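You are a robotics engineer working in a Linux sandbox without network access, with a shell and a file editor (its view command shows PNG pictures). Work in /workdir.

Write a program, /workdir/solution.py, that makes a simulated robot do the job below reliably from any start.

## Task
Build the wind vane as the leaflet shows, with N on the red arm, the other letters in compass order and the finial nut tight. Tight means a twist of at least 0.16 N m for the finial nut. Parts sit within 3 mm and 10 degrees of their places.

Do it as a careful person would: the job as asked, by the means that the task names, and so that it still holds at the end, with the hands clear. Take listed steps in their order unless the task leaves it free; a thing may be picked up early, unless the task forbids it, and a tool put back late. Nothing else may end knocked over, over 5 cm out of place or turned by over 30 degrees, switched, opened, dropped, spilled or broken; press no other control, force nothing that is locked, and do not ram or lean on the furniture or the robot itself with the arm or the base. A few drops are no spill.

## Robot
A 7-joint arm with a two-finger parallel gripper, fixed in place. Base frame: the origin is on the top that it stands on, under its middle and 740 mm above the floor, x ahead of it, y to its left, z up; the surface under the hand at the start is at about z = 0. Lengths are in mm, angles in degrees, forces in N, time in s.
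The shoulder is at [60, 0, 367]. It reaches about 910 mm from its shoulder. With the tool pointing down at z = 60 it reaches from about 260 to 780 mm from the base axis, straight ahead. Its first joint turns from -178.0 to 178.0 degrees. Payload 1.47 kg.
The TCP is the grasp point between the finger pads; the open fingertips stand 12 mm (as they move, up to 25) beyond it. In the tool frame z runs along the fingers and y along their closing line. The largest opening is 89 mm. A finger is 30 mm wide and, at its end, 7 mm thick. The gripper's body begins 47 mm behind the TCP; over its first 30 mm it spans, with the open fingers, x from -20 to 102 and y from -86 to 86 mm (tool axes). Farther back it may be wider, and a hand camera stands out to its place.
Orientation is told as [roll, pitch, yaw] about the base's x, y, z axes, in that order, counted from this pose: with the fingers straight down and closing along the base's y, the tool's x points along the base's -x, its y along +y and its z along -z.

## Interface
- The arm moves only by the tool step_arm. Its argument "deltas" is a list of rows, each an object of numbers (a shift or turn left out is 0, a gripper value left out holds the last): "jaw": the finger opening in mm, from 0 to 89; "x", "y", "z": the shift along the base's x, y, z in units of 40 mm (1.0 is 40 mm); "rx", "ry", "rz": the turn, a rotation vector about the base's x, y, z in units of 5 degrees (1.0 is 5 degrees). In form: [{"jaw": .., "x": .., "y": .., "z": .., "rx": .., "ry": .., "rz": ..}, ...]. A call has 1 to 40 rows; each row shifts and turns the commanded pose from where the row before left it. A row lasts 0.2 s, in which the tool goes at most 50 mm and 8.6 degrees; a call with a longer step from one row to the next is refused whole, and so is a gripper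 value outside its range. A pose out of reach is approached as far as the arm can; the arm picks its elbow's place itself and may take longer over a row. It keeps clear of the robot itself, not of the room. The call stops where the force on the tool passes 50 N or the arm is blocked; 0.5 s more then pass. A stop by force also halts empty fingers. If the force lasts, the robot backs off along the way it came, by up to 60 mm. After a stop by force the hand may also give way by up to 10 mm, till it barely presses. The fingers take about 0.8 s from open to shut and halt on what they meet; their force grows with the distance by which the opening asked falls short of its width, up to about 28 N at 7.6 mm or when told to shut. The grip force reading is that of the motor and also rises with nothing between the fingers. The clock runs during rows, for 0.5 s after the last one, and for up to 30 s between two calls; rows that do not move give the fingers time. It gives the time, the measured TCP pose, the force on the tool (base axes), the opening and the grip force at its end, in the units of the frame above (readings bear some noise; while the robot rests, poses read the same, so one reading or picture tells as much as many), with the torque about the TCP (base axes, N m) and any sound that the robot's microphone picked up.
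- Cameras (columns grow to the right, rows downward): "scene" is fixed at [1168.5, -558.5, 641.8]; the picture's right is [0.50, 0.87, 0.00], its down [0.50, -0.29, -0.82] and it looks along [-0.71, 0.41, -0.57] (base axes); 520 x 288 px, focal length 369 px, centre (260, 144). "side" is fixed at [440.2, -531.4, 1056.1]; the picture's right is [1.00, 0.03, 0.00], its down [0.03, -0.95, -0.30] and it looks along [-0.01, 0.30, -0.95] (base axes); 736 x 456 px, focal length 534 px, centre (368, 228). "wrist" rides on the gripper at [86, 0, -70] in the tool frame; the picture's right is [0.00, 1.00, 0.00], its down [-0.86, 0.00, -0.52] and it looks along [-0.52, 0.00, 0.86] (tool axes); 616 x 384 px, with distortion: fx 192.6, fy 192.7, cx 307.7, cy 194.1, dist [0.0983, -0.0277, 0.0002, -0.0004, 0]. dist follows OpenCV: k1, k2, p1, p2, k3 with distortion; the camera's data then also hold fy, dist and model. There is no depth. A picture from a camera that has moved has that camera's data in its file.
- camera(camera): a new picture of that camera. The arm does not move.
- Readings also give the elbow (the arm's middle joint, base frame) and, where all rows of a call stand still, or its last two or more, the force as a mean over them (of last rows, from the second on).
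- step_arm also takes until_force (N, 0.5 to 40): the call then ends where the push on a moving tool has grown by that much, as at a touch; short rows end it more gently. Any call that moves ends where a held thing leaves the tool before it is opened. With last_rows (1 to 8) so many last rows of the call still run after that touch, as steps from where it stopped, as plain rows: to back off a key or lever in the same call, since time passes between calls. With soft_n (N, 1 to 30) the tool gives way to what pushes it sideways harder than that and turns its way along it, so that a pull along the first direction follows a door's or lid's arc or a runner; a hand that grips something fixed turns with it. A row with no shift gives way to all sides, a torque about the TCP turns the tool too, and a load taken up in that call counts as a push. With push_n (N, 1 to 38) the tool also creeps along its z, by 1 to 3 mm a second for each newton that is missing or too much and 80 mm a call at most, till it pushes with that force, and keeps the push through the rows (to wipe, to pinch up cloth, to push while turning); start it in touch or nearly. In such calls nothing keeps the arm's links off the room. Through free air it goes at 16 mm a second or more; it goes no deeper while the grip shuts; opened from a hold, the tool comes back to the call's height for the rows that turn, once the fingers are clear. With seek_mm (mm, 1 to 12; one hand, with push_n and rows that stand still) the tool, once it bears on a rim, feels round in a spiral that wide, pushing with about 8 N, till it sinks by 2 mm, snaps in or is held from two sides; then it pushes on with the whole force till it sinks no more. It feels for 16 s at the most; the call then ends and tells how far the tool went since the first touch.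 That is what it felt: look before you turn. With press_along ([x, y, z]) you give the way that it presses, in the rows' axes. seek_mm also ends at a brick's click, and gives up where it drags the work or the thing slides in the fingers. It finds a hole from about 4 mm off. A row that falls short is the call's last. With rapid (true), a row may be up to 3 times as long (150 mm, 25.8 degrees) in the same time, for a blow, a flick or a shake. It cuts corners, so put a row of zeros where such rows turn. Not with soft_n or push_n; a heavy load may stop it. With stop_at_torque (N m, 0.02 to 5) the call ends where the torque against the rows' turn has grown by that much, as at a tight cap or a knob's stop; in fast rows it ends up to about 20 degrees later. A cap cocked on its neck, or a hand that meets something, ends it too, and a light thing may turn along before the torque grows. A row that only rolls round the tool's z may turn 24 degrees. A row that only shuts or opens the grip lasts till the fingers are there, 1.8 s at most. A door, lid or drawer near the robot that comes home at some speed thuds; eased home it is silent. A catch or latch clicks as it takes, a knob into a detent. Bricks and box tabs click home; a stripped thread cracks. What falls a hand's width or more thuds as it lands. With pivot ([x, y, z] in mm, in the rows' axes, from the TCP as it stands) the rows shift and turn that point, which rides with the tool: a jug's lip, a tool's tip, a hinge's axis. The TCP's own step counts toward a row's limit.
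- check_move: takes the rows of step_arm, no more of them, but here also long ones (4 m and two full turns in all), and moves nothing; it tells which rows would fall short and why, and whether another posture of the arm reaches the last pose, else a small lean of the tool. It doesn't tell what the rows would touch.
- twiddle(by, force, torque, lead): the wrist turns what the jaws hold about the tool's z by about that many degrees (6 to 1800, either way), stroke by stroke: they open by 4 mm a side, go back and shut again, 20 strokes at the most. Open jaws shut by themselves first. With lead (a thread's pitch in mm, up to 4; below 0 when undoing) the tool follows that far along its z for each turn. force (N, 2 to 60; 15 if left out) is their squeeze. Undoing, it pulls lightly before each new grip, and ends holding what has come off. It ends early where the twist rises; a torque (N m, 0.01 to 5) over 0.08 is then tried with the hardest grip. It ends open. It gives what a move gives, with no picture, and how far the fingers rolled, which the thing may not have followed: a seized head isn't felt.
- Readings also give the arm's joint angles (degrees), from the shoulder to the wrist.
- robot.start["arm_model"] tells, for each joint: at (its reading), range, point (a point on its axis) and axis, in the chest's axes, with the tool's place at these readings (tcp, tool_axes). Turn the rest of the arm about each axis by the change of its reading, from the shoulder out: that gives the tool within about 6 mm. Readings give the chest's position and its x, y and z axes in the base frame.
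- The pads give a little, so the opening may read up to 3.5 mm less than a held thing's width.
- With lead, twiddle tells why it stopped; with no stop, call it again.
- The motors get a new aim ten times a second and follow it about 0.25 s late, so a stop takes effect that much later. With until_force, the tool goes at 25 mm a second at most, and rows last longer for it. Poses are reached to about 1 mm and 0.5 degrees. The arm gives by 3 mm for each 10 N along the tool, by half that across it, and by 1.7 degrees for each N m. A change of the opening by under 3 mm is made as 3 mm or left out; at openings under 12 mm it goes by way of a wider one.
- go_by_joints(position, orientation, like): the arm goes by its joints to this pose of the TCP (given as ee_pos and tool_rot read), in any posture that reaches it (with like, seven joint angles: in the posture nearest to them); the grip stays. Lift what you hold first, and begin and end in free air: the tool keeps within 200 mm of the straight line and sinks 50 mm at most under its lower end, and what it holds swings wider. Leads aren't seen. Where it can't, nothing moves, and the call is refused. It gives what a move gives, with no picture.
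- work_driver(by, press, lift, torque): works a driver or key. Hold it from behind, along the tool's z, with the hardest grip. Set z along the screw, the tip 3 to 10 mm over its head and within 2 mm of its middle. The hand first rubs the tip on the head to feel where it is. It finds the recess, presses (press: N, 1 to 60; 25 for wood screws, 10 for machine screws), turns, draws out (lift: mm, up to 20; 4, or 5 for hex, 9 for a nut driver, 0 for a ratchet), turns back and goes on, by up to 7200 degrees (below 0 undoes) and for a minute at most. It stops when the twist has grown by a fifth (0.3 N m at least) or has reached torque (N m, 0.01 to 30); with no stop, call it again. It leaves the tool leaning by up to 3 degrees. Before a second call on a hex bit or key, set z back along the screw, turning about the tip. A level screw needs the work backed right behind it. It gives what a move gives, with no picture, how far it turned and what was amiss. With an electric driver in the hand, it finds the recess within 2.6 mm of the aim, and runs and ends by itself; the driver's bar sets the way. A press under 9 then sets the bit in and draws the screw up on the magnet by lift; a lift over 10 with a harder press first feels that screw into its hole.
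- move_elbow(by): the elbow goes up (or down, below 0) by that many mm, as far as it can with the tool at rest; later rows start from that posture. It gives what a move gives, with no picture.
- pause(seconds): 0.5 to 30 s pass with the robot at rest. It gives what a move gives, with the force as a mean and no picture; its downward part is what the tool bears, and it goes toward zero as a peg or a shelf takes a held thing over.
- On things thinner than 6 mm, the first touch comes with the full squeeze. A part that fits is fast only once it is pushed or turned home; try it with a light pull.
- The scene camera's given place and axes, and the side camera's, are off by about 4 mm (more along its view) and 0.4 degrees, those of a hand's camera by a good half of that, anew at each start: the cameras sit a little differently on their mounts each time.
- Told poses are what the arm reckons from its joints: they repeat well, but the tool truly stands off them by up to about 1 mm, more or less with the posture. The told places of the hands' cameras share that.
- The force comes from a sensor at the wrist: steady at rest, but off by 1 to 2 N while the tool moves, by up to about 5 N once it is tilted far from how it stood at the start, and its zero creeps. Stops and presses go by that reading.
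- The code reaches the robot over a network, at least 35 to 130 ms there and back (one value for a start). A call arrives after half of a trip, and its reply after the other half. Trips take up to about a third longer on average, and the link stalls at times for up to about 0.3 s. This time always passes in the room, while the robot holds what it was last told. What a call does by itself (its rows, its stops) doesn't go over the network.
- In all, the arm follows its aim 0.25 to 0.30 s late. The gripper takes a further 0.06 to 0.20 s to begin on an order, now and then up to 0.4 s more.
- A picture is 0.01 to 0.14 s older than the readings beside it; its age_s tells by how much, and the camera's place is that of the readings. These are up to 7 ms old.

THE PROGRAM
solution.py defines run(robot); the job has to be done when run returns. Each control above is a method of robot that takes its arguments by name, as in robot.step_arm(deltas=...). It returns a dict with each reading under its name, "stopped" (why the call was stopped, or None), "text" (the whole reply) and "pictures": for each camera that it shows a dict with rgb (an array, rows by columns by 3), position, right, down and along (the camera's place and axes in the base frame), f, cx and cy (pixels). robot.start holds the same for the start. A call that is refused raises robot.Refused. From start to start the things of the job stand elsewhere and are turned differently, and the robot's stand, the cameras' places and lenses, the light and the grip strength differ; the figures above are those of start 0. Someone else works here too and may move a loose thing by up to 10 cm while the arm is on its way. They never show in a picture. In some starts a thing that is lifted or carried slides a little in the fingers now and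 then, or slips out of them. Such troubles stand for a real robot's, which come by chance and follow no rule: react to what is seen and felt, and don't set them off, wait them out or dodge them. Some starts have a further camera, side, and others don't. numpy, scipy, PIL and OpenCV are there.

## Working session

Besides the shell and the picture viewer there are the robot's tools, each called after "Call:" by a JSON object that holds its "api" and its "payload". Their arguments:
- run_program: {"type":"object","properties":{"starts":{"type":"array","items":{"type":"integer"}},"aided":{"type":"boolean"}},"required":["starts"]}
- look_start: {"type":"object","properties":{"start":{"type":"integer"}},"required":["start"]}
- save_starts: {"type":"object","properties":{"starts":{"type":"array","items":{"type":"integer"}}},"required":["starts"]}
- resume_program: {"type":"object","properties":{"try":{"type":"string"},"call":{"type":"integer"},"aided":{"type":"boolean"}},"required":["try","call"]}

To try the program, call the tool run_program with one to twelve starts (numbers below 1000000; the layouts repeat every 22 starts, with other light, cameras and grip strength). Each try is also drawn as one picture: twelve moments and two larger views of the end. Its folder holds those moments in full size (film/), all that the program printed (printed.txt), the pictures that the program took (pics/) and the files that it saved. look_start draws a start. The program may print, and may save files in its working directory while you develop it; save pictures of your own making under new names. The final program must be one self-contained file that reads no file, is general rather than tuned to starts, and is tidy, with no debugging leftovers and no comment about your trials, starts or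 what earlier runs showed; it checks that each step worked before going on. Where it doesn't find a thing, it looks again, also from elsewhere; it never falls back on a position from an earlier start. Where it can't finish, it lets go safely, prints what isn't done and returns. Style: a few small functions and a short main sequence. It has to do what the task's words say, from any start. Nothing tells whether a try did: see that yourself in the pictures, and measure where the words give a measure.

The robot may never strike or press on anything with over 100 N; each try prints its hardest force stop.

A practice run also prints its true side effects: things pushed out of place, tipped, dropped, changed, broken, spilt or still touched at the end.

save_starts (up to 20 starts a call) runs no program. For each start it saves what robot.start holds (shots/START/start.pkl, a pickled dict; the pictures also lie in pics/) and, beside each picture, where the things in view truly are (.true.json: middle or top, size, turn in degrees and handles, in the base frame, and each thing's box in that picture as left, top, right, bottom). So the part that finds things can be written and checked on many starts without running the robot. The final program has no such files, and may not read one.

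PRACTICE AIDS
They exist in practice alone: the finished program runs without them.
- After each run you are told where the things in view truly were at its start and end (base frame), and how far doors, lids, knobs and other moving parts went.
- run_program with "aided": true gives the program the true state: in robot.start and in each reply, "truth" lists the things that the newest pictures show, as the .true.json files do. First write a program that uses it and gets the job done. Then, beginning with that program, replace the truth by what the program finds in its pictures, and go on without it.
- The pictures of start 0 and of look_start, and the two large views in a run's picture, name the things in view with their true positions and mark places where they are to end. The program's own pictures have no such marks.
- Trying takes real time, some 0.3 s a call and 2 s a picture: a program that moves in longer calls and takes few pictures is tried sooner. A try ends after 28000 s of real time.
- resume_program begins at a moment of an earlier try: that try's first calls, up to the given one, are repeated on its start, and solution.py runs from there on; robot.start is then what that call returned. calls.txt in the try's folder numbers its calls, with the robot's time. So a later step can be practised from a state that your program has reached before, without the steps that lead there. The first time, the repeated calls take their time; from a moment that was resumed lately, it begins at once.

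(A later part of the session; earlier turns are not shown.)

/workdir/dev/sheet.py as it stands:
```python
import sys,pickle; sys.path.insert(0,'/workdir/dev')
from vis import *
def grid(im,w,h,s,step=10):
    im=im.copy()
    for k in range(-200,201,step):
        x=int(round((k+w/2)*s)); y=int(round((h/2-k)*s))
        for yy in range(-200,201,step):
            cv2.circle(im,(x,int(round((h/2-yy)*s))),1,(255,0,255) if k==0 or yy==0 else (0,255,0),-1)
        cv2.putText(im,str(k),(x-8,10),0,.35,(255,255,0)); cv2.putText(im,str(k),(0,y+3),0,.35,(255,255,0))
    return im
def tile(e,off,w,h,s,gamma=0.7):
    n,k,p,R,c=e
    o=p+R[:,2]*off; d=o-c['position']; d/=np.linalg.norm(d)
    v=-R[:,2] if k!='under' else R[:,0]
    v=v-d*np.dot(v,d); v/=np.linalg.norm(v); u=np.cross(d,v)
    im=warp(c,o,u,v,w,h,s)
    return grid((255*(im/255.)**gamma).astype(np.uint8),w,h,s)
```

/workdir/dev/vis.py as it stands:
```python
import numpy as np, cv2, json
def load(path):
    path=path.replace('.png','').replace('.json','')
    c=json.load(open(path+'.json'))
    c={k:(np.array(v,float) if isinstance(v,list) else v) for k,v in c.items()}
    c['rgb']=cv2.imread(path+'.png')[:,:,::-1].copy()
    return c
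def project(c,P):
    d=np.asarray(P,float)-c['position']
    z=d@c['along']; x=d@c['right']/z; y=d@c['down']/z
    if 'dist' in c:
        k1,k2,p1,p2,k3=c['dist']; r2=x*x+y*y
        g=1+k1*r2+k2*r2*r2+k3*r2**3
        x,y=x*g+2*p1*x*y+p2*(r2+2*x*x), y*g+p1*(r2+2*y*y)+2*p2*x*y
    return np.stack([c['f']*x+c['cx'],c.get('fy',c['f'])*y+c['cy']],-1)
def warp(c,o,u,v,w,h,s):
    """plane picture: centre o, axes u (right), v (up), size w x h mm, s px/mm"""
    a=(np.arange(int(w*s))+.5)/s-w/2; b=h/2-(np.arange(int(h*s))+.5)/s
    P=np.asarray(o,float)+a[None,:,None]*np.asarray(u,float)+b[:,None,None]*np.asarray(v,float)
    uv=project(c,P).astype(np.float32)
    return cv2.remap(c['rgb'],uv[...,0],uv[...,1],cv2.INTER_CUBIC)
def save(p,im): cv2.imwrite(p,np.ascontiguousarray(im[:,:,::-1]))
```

Call:
{"api": "run_program", "payload": {"starts": [0,1,2,3,4,5], "aided": true}}

```text
start 0: the program ran to its end; ended at 19 s after 8 calls; force stops 0; side effects: none; picture: runs/010_start0/film.png
truly, at the start (base frame, mm): north letter middle [248.0, -95.0, 27.0], turned -136.0 degrees; east letter middle [208.0, -215.0, 27.0], turned 151.0 degrees; south letter middle [294.0, -231.0, 27.0], turned 45.0 degrees; west letter middle [290.0, 54.0, 27.0], turned 64.0 degrees; ball bearing middle [88.0, -290.0, 5.0], turned -33.0 degrees; cup hub middle [249.0, -26.0, 11.0], turned -86.0 degrees; wind scoop middle [561.0, -293.0, 9.0], turned 103.0 degrees; wind scoop middle [703.0, -302.0, 25.0], turned 78.0 degrees; wind scoop middle [765.0, 49.0, 9.0], turned -12.0 degrees; hub cover middle [643.0, 15.0, 15.0], turned -147.0 degrees; fish vane middle [380.0, -289.0, 32.0], turned 172.0 degrees; finial nut middle [779.0, -233.0, 14.0], turned 165.0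 degrees; compass cross middle [450.0, -115.0, 73.0], turned 0.0 degrees; leaflet middle [355.0, 225.0, 133.0], turned 9.0 degrees; cup board middle [655.0, -204.0, 10.0], turned -4.0 degrees; vane rest middle [441.0, -286.0, 12.0], turned -7.0 degrees
truly, at the end (base frame, mm): north letter middle [248.0, -95.0, 27.0], turned -136.0 degrees; east letter middle [208.0, -215.0, 27.0], turned 151.0 degrees; south letter middle [294.0, -231.0, 27.0], turned 45.0 degrees; west letter middle [290.0, 54.0, 27.0], turned 64.0 degrees; ball bearing middle [88.0, -290.0, 5.0], turned -33.0 degrees; cup hub middle [249.0, -26.0, 11.0], turned -86.0 degrees; wind scoop middle [561.0, -293.0, 9.0], turned 103.0 degrees; wind scoop middle [703.0, -302.0, 25.0], turned 78.0 degrees; wind scoop middle [765.0, 49.0, 9.0], turned -12.0 degrees; hub cover middle [643.0, 15.0, 15.0], turned -147.0 degrees; fish vane middle [380.0, -289.0, 32.0], turned 172.0 degrees; finial nut middle [779.0, -233.0, 14.0], turned 165.0 degrees; compass cross middle [450.0, -115.0, 73.0], turned 0.0 degrees; leaflet middle [355.0, 225.0, 133.0], turned 9.0 degrees; cup board middle [655.0, -204.0, 10.0], turned -4.0 degrees; vane rest middle [441.0, -286.0, 12.0], turned -7.0 degrees
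begin 18:49:09 2
moves 9.470622062683105 18.6
pics 1.6593132019042969
cpu 0.03644394874572754 18:49:20
[{'name': 'north letter', 'centre': [248.0, -95.0, 27.0], 'size': [30.0, 18.0, 54.0], 'yaw': -136.0, 'tilt': 0, 'foot_top_z': [0.0, 54.0]}]
dict_keys(['stopped', 'text', 'taken', 'truth', 'pictures']) 16
dict_keys(['stopped', 'text', 'clock', 'ee_pos', 'tool_rot', 'wrist_force', 'moment', 'gripper_width', 'gripper_force', 'joint angles', 'elbow', "joints allow a turn about the tool's z of", 'chest position', 'chest axes', 'truth', 'pictures'])

start 1: the program ran to its end; ended at 19 s after 8 calls; force stops 0; side effects: none; picture: runs/010_start1/film.png
truly, at the start (base frame, mm): north letter middle [690.0, -62.0, 27.0], turned -101.0 degrees; east letter middle [568.0, -313.0, 27.0], turned -72.0 degrees; south letter middle [627.0, -71.0, 27.0], turned 129.0 degrees; west letter middle [681.0, 4.0, 27.0], turned -71.0 degrees; ball bearing middle [683.0, -153.0, 5.0], turned -101.0 degrees; cup hub middle [814.0, -30.0, 11.0], turned -111.0 degrees; wind scoop middle [91.0, -219.0, 9.0], turned -30.0 degrees; wind scoop middle [282.0, -76.0, 9.0], turned 78.0 degrees; wind scoop middle [152.0, -312.0, 9.0], turned 19.0 degrees; hub cover middle [305.0, -311.0, 15.0], turned -92.0 degrees; fish vane middle [294.0, 24.0, 25.0], turned -177.0 degrees; finial nut middle [159.0, -244.0, 14.0], turned -176.0 degrees; cup board middle [205.0, -115.0, 10.0], turned -180.0 degrees; leaflet middle [478.0, -471.0, 133.0], turned -175.0 degrees; compass cross middle [450.0, -135.0, 73.0], turned -180.0 degrees; vane rest middle [460.0, 33.0, 12.0], turned -177.0 degrees
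truly, at the end (base frame, mm): north letter middle [690.0, -62.0, 27.0], turned -101.0 degrees; east letter middle [568.0, -313.0, 27.0], turned -72.0 degrees; south letter middle [627.0, -71.0, 27.0], turned 129.0 degrees; west letter middle [681.0, 4.0, 27.0], turned -71.0 degrees; ball bearing middle [683.0, -153.0, 5.0], turned -101.0 degrees; cup hub middle [814.0, -30.0, 11.0], turned -111.0 degrees; wind scoop middle [91.0, -219.0, 9.0], turned -30.0 degrees; wind scoop middle [282.0, -76.0, 9.0], turned 78.0 degrees; wind scoop middle [152.0, -312.0, 9.0], turned 19.0 degrees; hub cover middle [305.0, -311.0, 15.0], turned -92.0 degrees; fish vane middle [294.0, 24.0, 25.0], turned -177.0 degrees; finial nut middle [159.0, -244.0, 14.0], turned -176.0 degrees; cup board middle [205.0, -115.0, 10.0], turned -180.0 degrees; leaflet middle [478.0, -471.0, 133.0], turned -175.0 degrees; compass cross middle [450.0, -135.0, 73.0], turned -180.0 degrees; vane rest middle [460.0, 33.0, 12.0], turned -177.0 degrees
begin 18:49:21 2
moves 9.008618831634521 18.3
pics 1.4354302883148193
cpu 0.039194345474243164 18:49:32
[{'name': 'north letter', 'centre': [690.0, -62.0, 27.0], 'size': [30.0, 18.0, 54.0], 'yaw': -101.0, 'tilt': 0, 'foot_top_z': [0.0, 54.0]}]
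dict_keys(['stopped', 'text', 'taken', 'truth', 'pictures']) 16
dict_keys(['stopped', 'text', 'clock', 'ee_pos', 'tool_rot', 'wrist_force', 'moment', 'gripper_width', 'gripper_force', 'joint angles', 'elbow', "joints allow a turn about the tool's z of", 'chest position', 'chest axes', 'truth', 'pictures'])

start 2: the program ran to its end; ended at 19 s after 8 calls; force stops 0; side effects: none; picture: runs/010_start2/film.png
truly, at the start (base frame, mm): north letter middle [664.0, -315.0, 27.0], turned -137.0 degrees; east letter middle [464.0, -387.0, 27.0], turned -56.0 degrees; south letter middle [767.0, -461.0, 27.0], turned 47.0 degrees; west letter middle [759.0, -182.0, 27.0], turned -152.0 degrees; ball bearing middle [691.0, -446.0, 5.0], turned 106.0 degrees; cup hub middle [745.0, -332.0, 11.0], turned 14.0 degrees; wind scoop middle [293.0, 57.0, 16.0], turned -131.0 degrees; wind scoop middle [376.0, -69.0, 9.0], turned 55.0 degrees; wind scoop middle [332.0, -290.0, 9.0], turned 170.0 degrees; hub cover middle [194.0, -117.0, 15.0], turned -65.0 degrees; fish vane middle [521.0, 35.0, 20.0], turned 152.0 degrees; finial nut middle [379.0, 143.0, 14.0], turned -63.0 degrees; cup board middle [313.0, -17.0, 10.0], turned 127.0 degrees; vane rest middle [627.0, -82.0, 12.0], turned 135.0 degrees; compass cross middle [506.0, -201.0, 73.0], turned 135.0 degrees
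truly, at the end (base frame, mm): north letter middle [664.0, -315.0, 27.0], turned -137.0 degrees; east letter middle [464.0, -387.0, 27.0], turned -56.0 degrees; south letter middle [767.0, -461.0, 27.0], turned 47.0 degrees; west letter middle [759.0, -182.0, 27.0], turned -152.0 degrees; ball bearing middle [691.0, -446.0, 5.0], turned 106.0 degrees; cup hub middle [745.0, -332.0, 11.0], turned 14.0 degrees; wind scoop middle [293.0, 57.0, 16.0], turned -131.0 degrees; wind scoop middle [376.0, -69.0, 9.0], turned 55.0 degrees; wind scoop middle [332.0, -290.0, 9.0], turned 170.0 degrees; hub cover middle [194.0, -117.0, 15.0], turned -65.0 degrees; fish vane middle [521.0, 35.0, 20.0], turned 152.0 degrees; finial nut middle [379.0, 143.0, 14.0], turned -63.0 degrees; cup board middle [313.0, -17.0, 10.0], turned 127.0 degrees; vane rest middle [627.0, -82.0, 12.0], turned 135.0 degrees; compass cross middle [506.0, -201.0, 73.0], turned 135.0 degrees
begin 18:49:21 2
moves 8.656922578811646 18.5
pics 1.4327013492584229
cpu 0.03671121597290039 18:49:31
[{'name': 'north letter', 'centre': [664.0, -315.0, 27.0], 'size': [30.0, 18.0, 54.0], 'yaw': -137.0, 'tilt': 0, 'foot_top_z': [0.0, 54.0]}]
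dict_keys(['stopped', 'text', 'taken', 'truth', 'pictures']) 15
dict_keys(['stopped', 'text', 'clock', 'ee_pos', 'tool_rot', 'wrist_force', 'moment', 'gripper_width', 'gripper_force', 'joint angles', 'elbow', "joints allow a turn about the tool's z of", 'chest position', 'chest axes', 'truth', 'pictures'])

start 3: the program ran to its end; ended at 19 s after 8 calls; force stops 0; side effects: none; picture: runs/010_start3/film.png
truly, at the start (base frame, mm): north letter middle [683.0, -309.0, 27.0], turned 146.0 degrees; east letter middle [762.0, -65.0, 27.0], turned -122.0 degrees; south letter middle [776.0, -224.0, 27.0], turned 46.0 degrees; west letter middle [702.0, -96.0, 27.0], turned 84.0 degrees; ball bearing middle [778.0, 10.0, 5.0], turned 37.0 degrees; cup hub middle [804.0, -153.0, 11.0], turned -160.0 degrees; wind scoop middle [315.0, -128.0, 21.0], turned -47.0 degrees; wind scoop middle [289.0, 24.0, 9.0], turned 94.0 degrees; wind scoop middle [577.0, -282.0, 9.0], turned 23.0 degrees; hub cover middle [230.0, -341.0, 15.0], turned 62.0 degrees; fish vane middle [516.0, 71.0, 20.0], turned -174.0 degrees; finial nut middle [132.0, -198.0, 14.0], turned -179.0 degrees; compass cross middle [550.0, -135.0, 73.0], turned -180.0 degrees; vane rest middle [540.0, 27.0, 12.0], turned 179.0 degrees; cup board middle [298.0, -187.0, 10.0], turned 171.0 degrees; leaflet middle [568.0, -468.0, 133.0], turned 177.0 degrees
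truly, at the end (base frame, mm): north letter middle [683.0, -309.0, 27.0], turned 146.0 degrees; east letter middle [762.0, -65.0, 27.0], turned -122.0 degrees; south letter middle [776.0, -224.0, 27.0], turned 46.0 degrees; west letter middle [702.0, -96.0, 27.0], turned 84.0 degrees; ball bearing middle [778.0, 10.0, 5.0], turned 37.0 degrees; cup hub middle [804.0, -153.0, 11.0], turned -160.0 degrees; wind scoop middle [315.0, -128.0, 21.0], turned -47.0 degrees; wind scoop middle [289.0, 24.0, 9.0], turned 94.0 degrees; wind scoop middle [577.0, -282.0, 9.0], turned 23.0 degrees; hub cover middle [230.0, -341.0, 15.0], turned 62.0 degrees; fish vane middle [516.0, 71.0, 20.0], turned -174.0 degrees; finial nut middle [132.0, -198.0, 14.0], turned -179.0 degrees; compass cross middle [550.0, -135.0, 73.0], turned -180.0 degrees; vane rest middle [540.0, 27.0, 12.0], turned 179.0 degrees; cup board middle [298.0, -187.0, 10.0], turned 171.0 degrees; leaflet middle [568.0, -468.0, 133.0], turned 177.0 degrees
begin 18:49:08 2
moves 9.307625770568848 18.3
pics 1.3799176216125488
cpu 0.03946352005004883 18:49:19
[{'name': 'north letter', 'centre': [683.0, -309.0, 27.0], 'size': [30.0, 18.0, 54.0], 'yaw': 146.0, 'tilt': 0, 'foot_top_z': [0.0, 54.0]}]
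dict_keys(['stopped', 'text', 'taken', 'truth', 'pictures']) 16
dict_keys(['stopped', 'text', 'clock', 'ee_pos', 'tool_rot', 'wrist_force', 'moment', 'gripper_width', 'gripper_force', 'joint angles', 'elbow', "joints allow a turn about the tool's z of", 'chest position', 'chest axes', 'truth', 'pictures'])

start 4: the program ran to its end; ended at 19 s after 8 calls; force stops 0; side effects: none; picture: runs/010_start4/film.png
truly, at the start (base frame, mm): north letter middle [650.0, 354.0, 27.0], turned 2.0 degrees; east letter middle [598.0, 483.0, 27.0], turned 133.0 degrees; south letter middle [491.0, 523.0, 27.0], turned -99.0 degrees; west letter middle [684.0, 401.0, 27.0], turned -60.0 degrees; ball bearing middle [425.0, 101.0, 5.0], turned 6.0 degrees; cup hub middle [582.0, 558.0, 11.0], turned 114.0 degrees; wind scoop middle [290.0, -3.0, 9.0], turned 146.0 degrees; wind scoop middle [306.0, 102.0, 30.0], turned 170.0 degrees; wind scoop middle [208.0, 45.0, 9.0], turned -137.0 degrees; hub cover middle [452.0, 27.0, 15.0], turned -79.0 degrees; fish vane middle [287.0, 347.0, 32.0], turned 42.0 degrees; finial nut middle [284.0, 262.0, 14.0], turned 68.0 degrees; cup board middle [256.0, 134.0, 10.0], turned -128.0 degrees; leaflet middle [755.0, 64.0, 133.0], turned -136.0 degrees; compass cross middle [484.0, 293.0, 73.0], turned -135.0 degrees
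truly, at the end (base frame, mm): north letter middle [650.0, 354.0, 27.0], turned 2.0 degrees; east letter middle [598.0, 483.0, 27.0], turned 133.0 degrees; south letter middle [491.0, 523.0, 27.0], turned -99.0 degrees; west letter middle [684.0, 401.0, 27.0], turned -60.0 degrees; ball bearing middle [425.0, 101.0, 5.0], turned 6.0 degrees; cup hub middle [582.0, 558.0, 11.0], turned 114.0 degrees; wind scoop middle [290.0, -3.0, 9.0], turned 146.0 degrees; wind scoop middle [306.0, 102.0, 30.0], turned 170.0 degrees; wind scoop middle [208.0, 45.0, 9.0], turned -137.0 degrees; hub cover middle [452.0, 27.0, 15.0], turned -79.0 degrees; fish vane middle [287.0, 347.0, 32.0], turned 42.0 degrees; finial nut middle [284.0, 262.0, 14.0], turned 68.0 degrees; cup board middle [256.0, 134.0, 10.0], turned -128.0 degrees; leaflet middle [755.0, 64.0, 133.0], turned -136.0 degrees; compass cross middle [484.0, 293.0, 73.0], turned -135.0 degrees
begin 18:49:09 2
moves 9.474471807479858 18.8
pics 2.028585433959961
cpu 0.05146455764770508 18:49:21
[{'name': 'north letter', 'centre': [650.0, 354.0, 27.0], 'size': [30.0, 18.0, 54.0], 'yaw': 2.0, 'tilt': 0, 'foot_top_z': [0.0, 54.0]}]
dict_keys(['stopped', 'text', 'taken', 'truth', 'pictures']) 15
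dict_keys(['stopped', 'text', 'clock', 'ee_pos', 'tool_rot', 'wrist_force', 'moment', 'gripper_width', 'gripper_force', 'joint angles', 'elbow', "joints allow a turn about the tool's z of", 'chest position', 'chest axes', 'truth', 'pictures'])

start 5: the program ran to its end; ended at 19 s after 8 calls; force stops 0; side effects: none; picture: runs/010_start5/film.png
truly, at the start (base frame, mm): north letter middle [25.0, -222.0, 27.0], turned -62.0 degrees; east letter middle [83.0, -278.0, 27.0], turned 91.0 degrees; south letter middle [120.0, -173.0, 27.0], turned 109.0 degrees; west letter middle [95.0, -327.0, 27.0], turned -10.0 degrees; ball bearing middle [261.0, -62.0, 5.0], turned 100.0 degrees; cup hub middle [113.0, -393.0, 11.0], turned 10.0 degrees; wind scoop middle [660.0, -101.0, 9.0], turned -60.0 degrees; wind scoop middle [592.0, -268.0, 21.0], turned 80.0 degrees; wind scoop middle [632.0, -396.0, 9.0], turned -44.0 degrees; hub cover middle [752.0, -44.0, 15.0], turned 125.0 degrees; fish vane middle [320.0, -379.0, 32.0], turned -175.0 degrees; finial nut middle [509.0, -295.0, 14.0], turned -148.0 degrees; vane rest middle [356.0, -381.0, 12.0], turned -3.0 degrees; compass cross middle [350.0, -215.0, 73.0], turned 0.0 degrees
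truly, at the end (base frame, mm): north letter middle [25.0, -222.0, 27.0], turned -62.0 degrees; east letter middle [83.0, -278.0, 27.0], turned 91.0 degrees; south letter middle [120.0, -173.0, 27.0], turned 109.0 degrees; west letter middle [95.0, -327.0, 27.0], turned -10.0 degrees; ball bearing middle [261.0, -62.0, 5.0], turned 100.0 degrees; cup hub middle [113.0, -393.0, 11.0], turned 10.0 degrees; wind scoop middle [660.0, -101.0, 9.0], turned -60.0 degrees; wind scoop middle [592.0, -268.0, 21.0], turned 80.0 degrees; wind scoop middle [632.0, -396.0, 9.0], turned -44.0 degrees; hub cover middle [752.0, -44.0, 15.0], turned 125.0 degrees; fish vane middle [320.0, -379.0, 32.0], turned -175.0 degrees; finial nut middle [509.0, -295.0, 14.0], turned -148.0 degrees; vane rest middle [356.0, -381.0, 12.0], turned -3.0 degrees; compass cross middle [350.0, -215.0, 73.0], turned 0.0 degrees
begin 18:49:09 2
moves 9.483012437820435 18.3
pics 2.081101179122925
cpu 0.039647817611694336 18:49:20
[{'name': 'north letter', 'centre': [25.0, -222.0, 27.0], 'size': [30.0, 18.0, 54.0], 'yaw': -62.0, 'tilt': 0, 'foot_top_z': [0.0, 54.0]}]
dict_keys(['stopped', 'text', 'taken', 'truth', 'pictures']) 14
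dict_keys(['stopped', 'text', 'clock', 'ee_pos', 'tool_rot', 'wrist_force', 'moment', 'gripper_width', 'gripper_force', 'joint angles', 'elbow', "joints allow a turn about the tool's z of", 'chest position', 'chest axes', 'truth', 'pictures'])
```

```bash
cd /workdir; for d in $(ls -d runs/* | tail -6); do echo $d; cat $d/printed.txt | cut -c1-300; done
```

```text
runs/010_start0
begin 18:49:09 2
moves 9.470622062683105 18.6
pics 1.6593132019042969
cpu 0.03644394874572754 18:49:20
[{'name': 'north letter', 'centre': [248.0, -95.0, 27.0], 'size': [30.0, 18.0, 54.0], 'yaw': -136.0, 'tilt': 0, 'foot_top_z': [0.0, 54.0]}]
dict_keys(['stopped', 'text', 'taken', 'truth', 'pictures']) 16
dict_keys(['stopped', 'text', 'clock', 'ee_pos', 'tool_rot', 'wrist_force', 'moment', 'gripper_width', 'gripper_force', 'joint angles', 'elbow', "joints allow a turn about the tool's z of", 'chest position', 'chest axes', 'truth', 'pictures'])
runs/010_start1
begin 18:49:21 2
moves 9.008618831634521 18.3
pics 1.4354302883148193
cpu 0.039194345474243164 18:49:32
[{'name': 'north letter', 'centre': [690.0, -62.0, 27.0], 'size': [30.0, 18.0, 54.0], 'yaw': -101.0, 'tilt': 0, 'foot_top_z': [0.0, 54.0]}]
dict_keys(['stopped', 'text', 'taken', 'truth', 'pictures']) 16
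dict_keys(['stopped', 'text', 'clock', 'ee_pos', 'tool_rot', 'wrist_force', 'moment', 'gripper_width', 'gripper_force', 'joint angles', 'elbow', "joints allow a turn about the tool's z of", 'chest position', 'chest axes', 'truth', 'pictures'])
runs/010_start2
begin 18:49:21 2
moves 8.656922578811646 18.5
pics 1.4327013492584229
cpu 0.03671121597290039 18:49:31
[{'name': 'north letter', 'centre': [664.0, -315.0, 27.0], 'size': [30.0, 18.0, 54.0], 'yaw': -137.0, 'tilt': 0, 'foot_top_z': [0.0, 54.0]}]
dict_keys(['stopped', 'text', 'taken', 'truth', 'pictures']) 15
dict_keys(['stopped', 'text', 'clock', 'ee_pos', 'tool_rot', 'wrist_force', 'moment', 'gripper_width', 'gripper_force', 'joint angles', 'elbow', "joints allow a turn about the tool's z of", 'chest position', 'chest axes', 'truth', 'pictures'])
runs/010_start3
begin 18:49:08 2
moves 9.307625770568848 18.3
pics 1.3799176216125488
cpu 0.03946352005004883 18:49:19
[{'name': 'north letter', 'centre': [683.0, -309.0, 27.0], 'size': [30.0, 18.0, 54.0], 'yaw': 146.0, 'tilt': 0, 'foot_top_z': [0.0, 54.0]}]
dict_keys(['stopped', 'text', 'taken', 'truth', 'pictures']) 16
dict_keys(['stopped', 'text', 'clock', 'ee_pos', 'tool_rot', 'wrist_force', 'moment', 'gripper_width', 'gripper_force', 'joint angles', 'elbow', "joints allow a turn about the tool's z of", 'chest position', 'chest axes', 'truth', 'pictures'])
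runs/010_start4
begin 18:49:09 2
moves 9.474471807479858 18.8
pics 2.028585433959961
cpu 0.05146455764770508 18:49:21
[{'name': 'north letter', 'centre': [650.0, 354.0, 27.0], 'size': [30.0, 18.0, 54.0], 'yaw': 2.0, 'tilt': 0, 'foot_top_z': [0.0, 54.0]}]
dict_keys(['stopped', 'text', 'taken', 'truth', 'pictures']) 15
dict_keys(['stopped', 'text', 'clock', 'ee_pos', 'tool_rot', 'wrist_force', 'moment', 'gripper_width', 'gripper_force', 'joint angles', 'elbow', "joints allow a turn about the tool's z of", 'chest position', 'chest axes', 'truth', 'pictures'])
runs/010_start5
begin 18:49:09 2
moves 9.483012437820435 18.3
pics 2.081101179122925
cpu 0.039647817611694336 18:49:20
[{'name': 'north letter', 'centre': [25.0, -222.0, 27.0], 'size': [30.0, 18.0, 54.0], 'yaw': -62.0, 'tilt': 0, 'foot_top_z': [0.0, 54.0]}]
dict_keys(['stopped', 'text', 'taken', 'truth', 'pictures']) 14
dict_keys(['stopped', 'text', 'clock', 'ee_pos', 'tool_rot', 'wrist_force', 'moment', 'gripper_width', 'gripper_force', 'joint angles', 'elbow', "joints allow a turn about the tool's z of", 'chest position', 'chest axes', 'truth', 'pictures'])
```

```bash
cd /workdir
cat > dev/truth.py <<'EOF'
import json,glob
def things(n):
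    out={}
    for f in sorted(glob.glob(f'/workdir/shots/{n}/pics/*.true.json')):
        for t in json.load(open(f))['things']: out[(t['name'],tuple(t['centre']))]=t
    return list(out.values())
EOF
python -c "
import sys; sys.path.insert(0,'dev')
from truth import *
import numpy as np
for n in range(22):
    T=things(n); print(n,len(T),[(t['centre'][2],t['tilt'],t['foot_top_z']) for t in T if 'scoop' in t['name'] and (t['tilt']!=90 or t['centre'][2]!=9)],[(t['centre'][2],t['tilt']) for t in T if 'fish' in t['name']], [(t['name'][:7],int(np.hypot(t['centre'][0]-60,t['centre'][1]))) for t in T if not 190<np.hypot(t['centre'][0]-60,t['centre'][1])<740 and t['name']!='leaflet'])
print({t['name']:t['size'] for n in range(22) for t in things(n)})
"
```

```text
0 16 [(25.0, 10, [0.0, 49.0])] [(32.0, 0)] [('finial ', 755)]
1 16 [] [(25.0, 6)] [('cup hub', 754), ('cup boa', 185)]
2 15 [(16.0, 26, [-10.0, 42.0])] [(20.0, 0)] [('south l', 844), ('ball be', 772), ('cup hub', 761), ('hub cov', 177)]
3 16 [(21.0, 90, [8.0, 34.0])] [(20.0, 0)] [('south l', 750), ('cup hub', 759)]
4 15 [(30.0, 0, [12.0, 49.0])] [(32.0, 0)] [('west le', 741), ('cup hub', 764), ('wind sc', 154)]
5 14 [(21.0, 90, [8.0, 34.0])] [(32.0, 0)] [('south l', 183)]
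6 15 [(14.0, 90, [-2.0, 31.0])] [(20.0, 0)] [('north l', 178), ('east le', 135), ('hub cov', 747)]
7 15 [(14.0, 90, [-2.0, 31.0])] [(32.0, 0)] [('hub cov', 769)]
8 15 [] [(32.0, 0)] [('south l', 119), ('cup hub', 133), ('wind sc', 784), ('wind sc', 784)]
9 15 [] [(32.0, 0)] [('west le', 750), ('cup hub', 804)]
10 14 [(12.0, 66, [-6.0, 30.0])] [(32.0, 0)] [('finial ', 771)]
11 14 [(10.0, 90, [-1.0, 20.0]), (15.0, 98, [-5.0, 35.0]), (30.0, 0, [12.0, 49.0])] [(20.0, 0)] [('west le', 173), ('ball be', 186)]
12 15 [(21.0, 90, [8.0, 34.0])] [(20.0, 0)] [('cup hub', 830)]
13 14 [(14.0, 90, [-2.0, 31.0])] [(32.0, 0)] [('east le', 801), ('cup hub', 762), ('finial ', 123)]
14 15 [(17.0, 90, [-4.0, 38.0])] [(32.0, 0)] [('north l', 833), ('east le', 751)]
15 16 [(21.0, 90, [8.0, 34.0])] [(32.0, 0)] [('east le', 750), ('south l', 837), ('cup hub', 798)]
16 14 [(21.0, 90, [8.0, 34.0]), (10.0, 90, [-1.0, 20.0])] [(32.0, 0)] [('east le', 146), ('cup hub', 159), ('wind sc', 788), ('wind sc', 757)]
17 14 [(29.0, 20, [4.0, 53.0])] [(32.0, 0)] [('south l', 158), ('cup hub', 178)]
18 15 [] [(32.0, 0)] [('wind sc', 746), ('hub cov', 799)]
19 13 [(21.0, 31, [-13.0, 55.0])] [(32.0, 0)] [('south l', 749)]
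20 15 [] [(32.0, 0)] [('west le', 811)]
21 14 [(21.0, 90, [8.0, 34.0])] [(32.0, 0)] [('wind sc', 763), ('wind sc', 767), ('finial ', 787)]
{'north letter': [30.0, 18.0, 54.0], 'east letter': [30.0, 18.0, 54.0], 'south letter': [30.0, 18.0, 53.0], 'west letter': [37.0, 18.0, 54.0], 'ball bearing': [26.0, 26.0, 10.0], 'cup hub': [54.0, 54.0, 22.0], 'wind scoop': [77.0, 20.0, 37.0], 'hub cover': [54.0, 54.0, 30.0], 'fish vane': [222.0, 20.0, 40.0], 'finial nut': [28.0, 28.0, 28.0], 'compass cross': [246.0, 246.0, 146.0], 'leaflet': [420.0, 193.0, 265.0], 'cup board': [110.0, 180.0, 20.0], 'vane rest': [200.0, 40.0, 24.0]}
```

```bash
cd /workdir; cat > /tmp/s.py <<'EOF'
import sys; sys.path.insert(0,'/workdir/dev')
from sheet import *
L=pickle.load(open('runs/009_start23/log.pkl','rb'))
E=[e for e in L if e[0]=='scoop2' and e[1] in('side','under')]
ims=[tile(e,20,130,90,5) for e in E]
save('dev/m.png',np.vstack([np.hstack(ims[:3]),np.hstack(ims[3:6])]))
EOF
python /tmp/s.py
```

```text
(no output)
```

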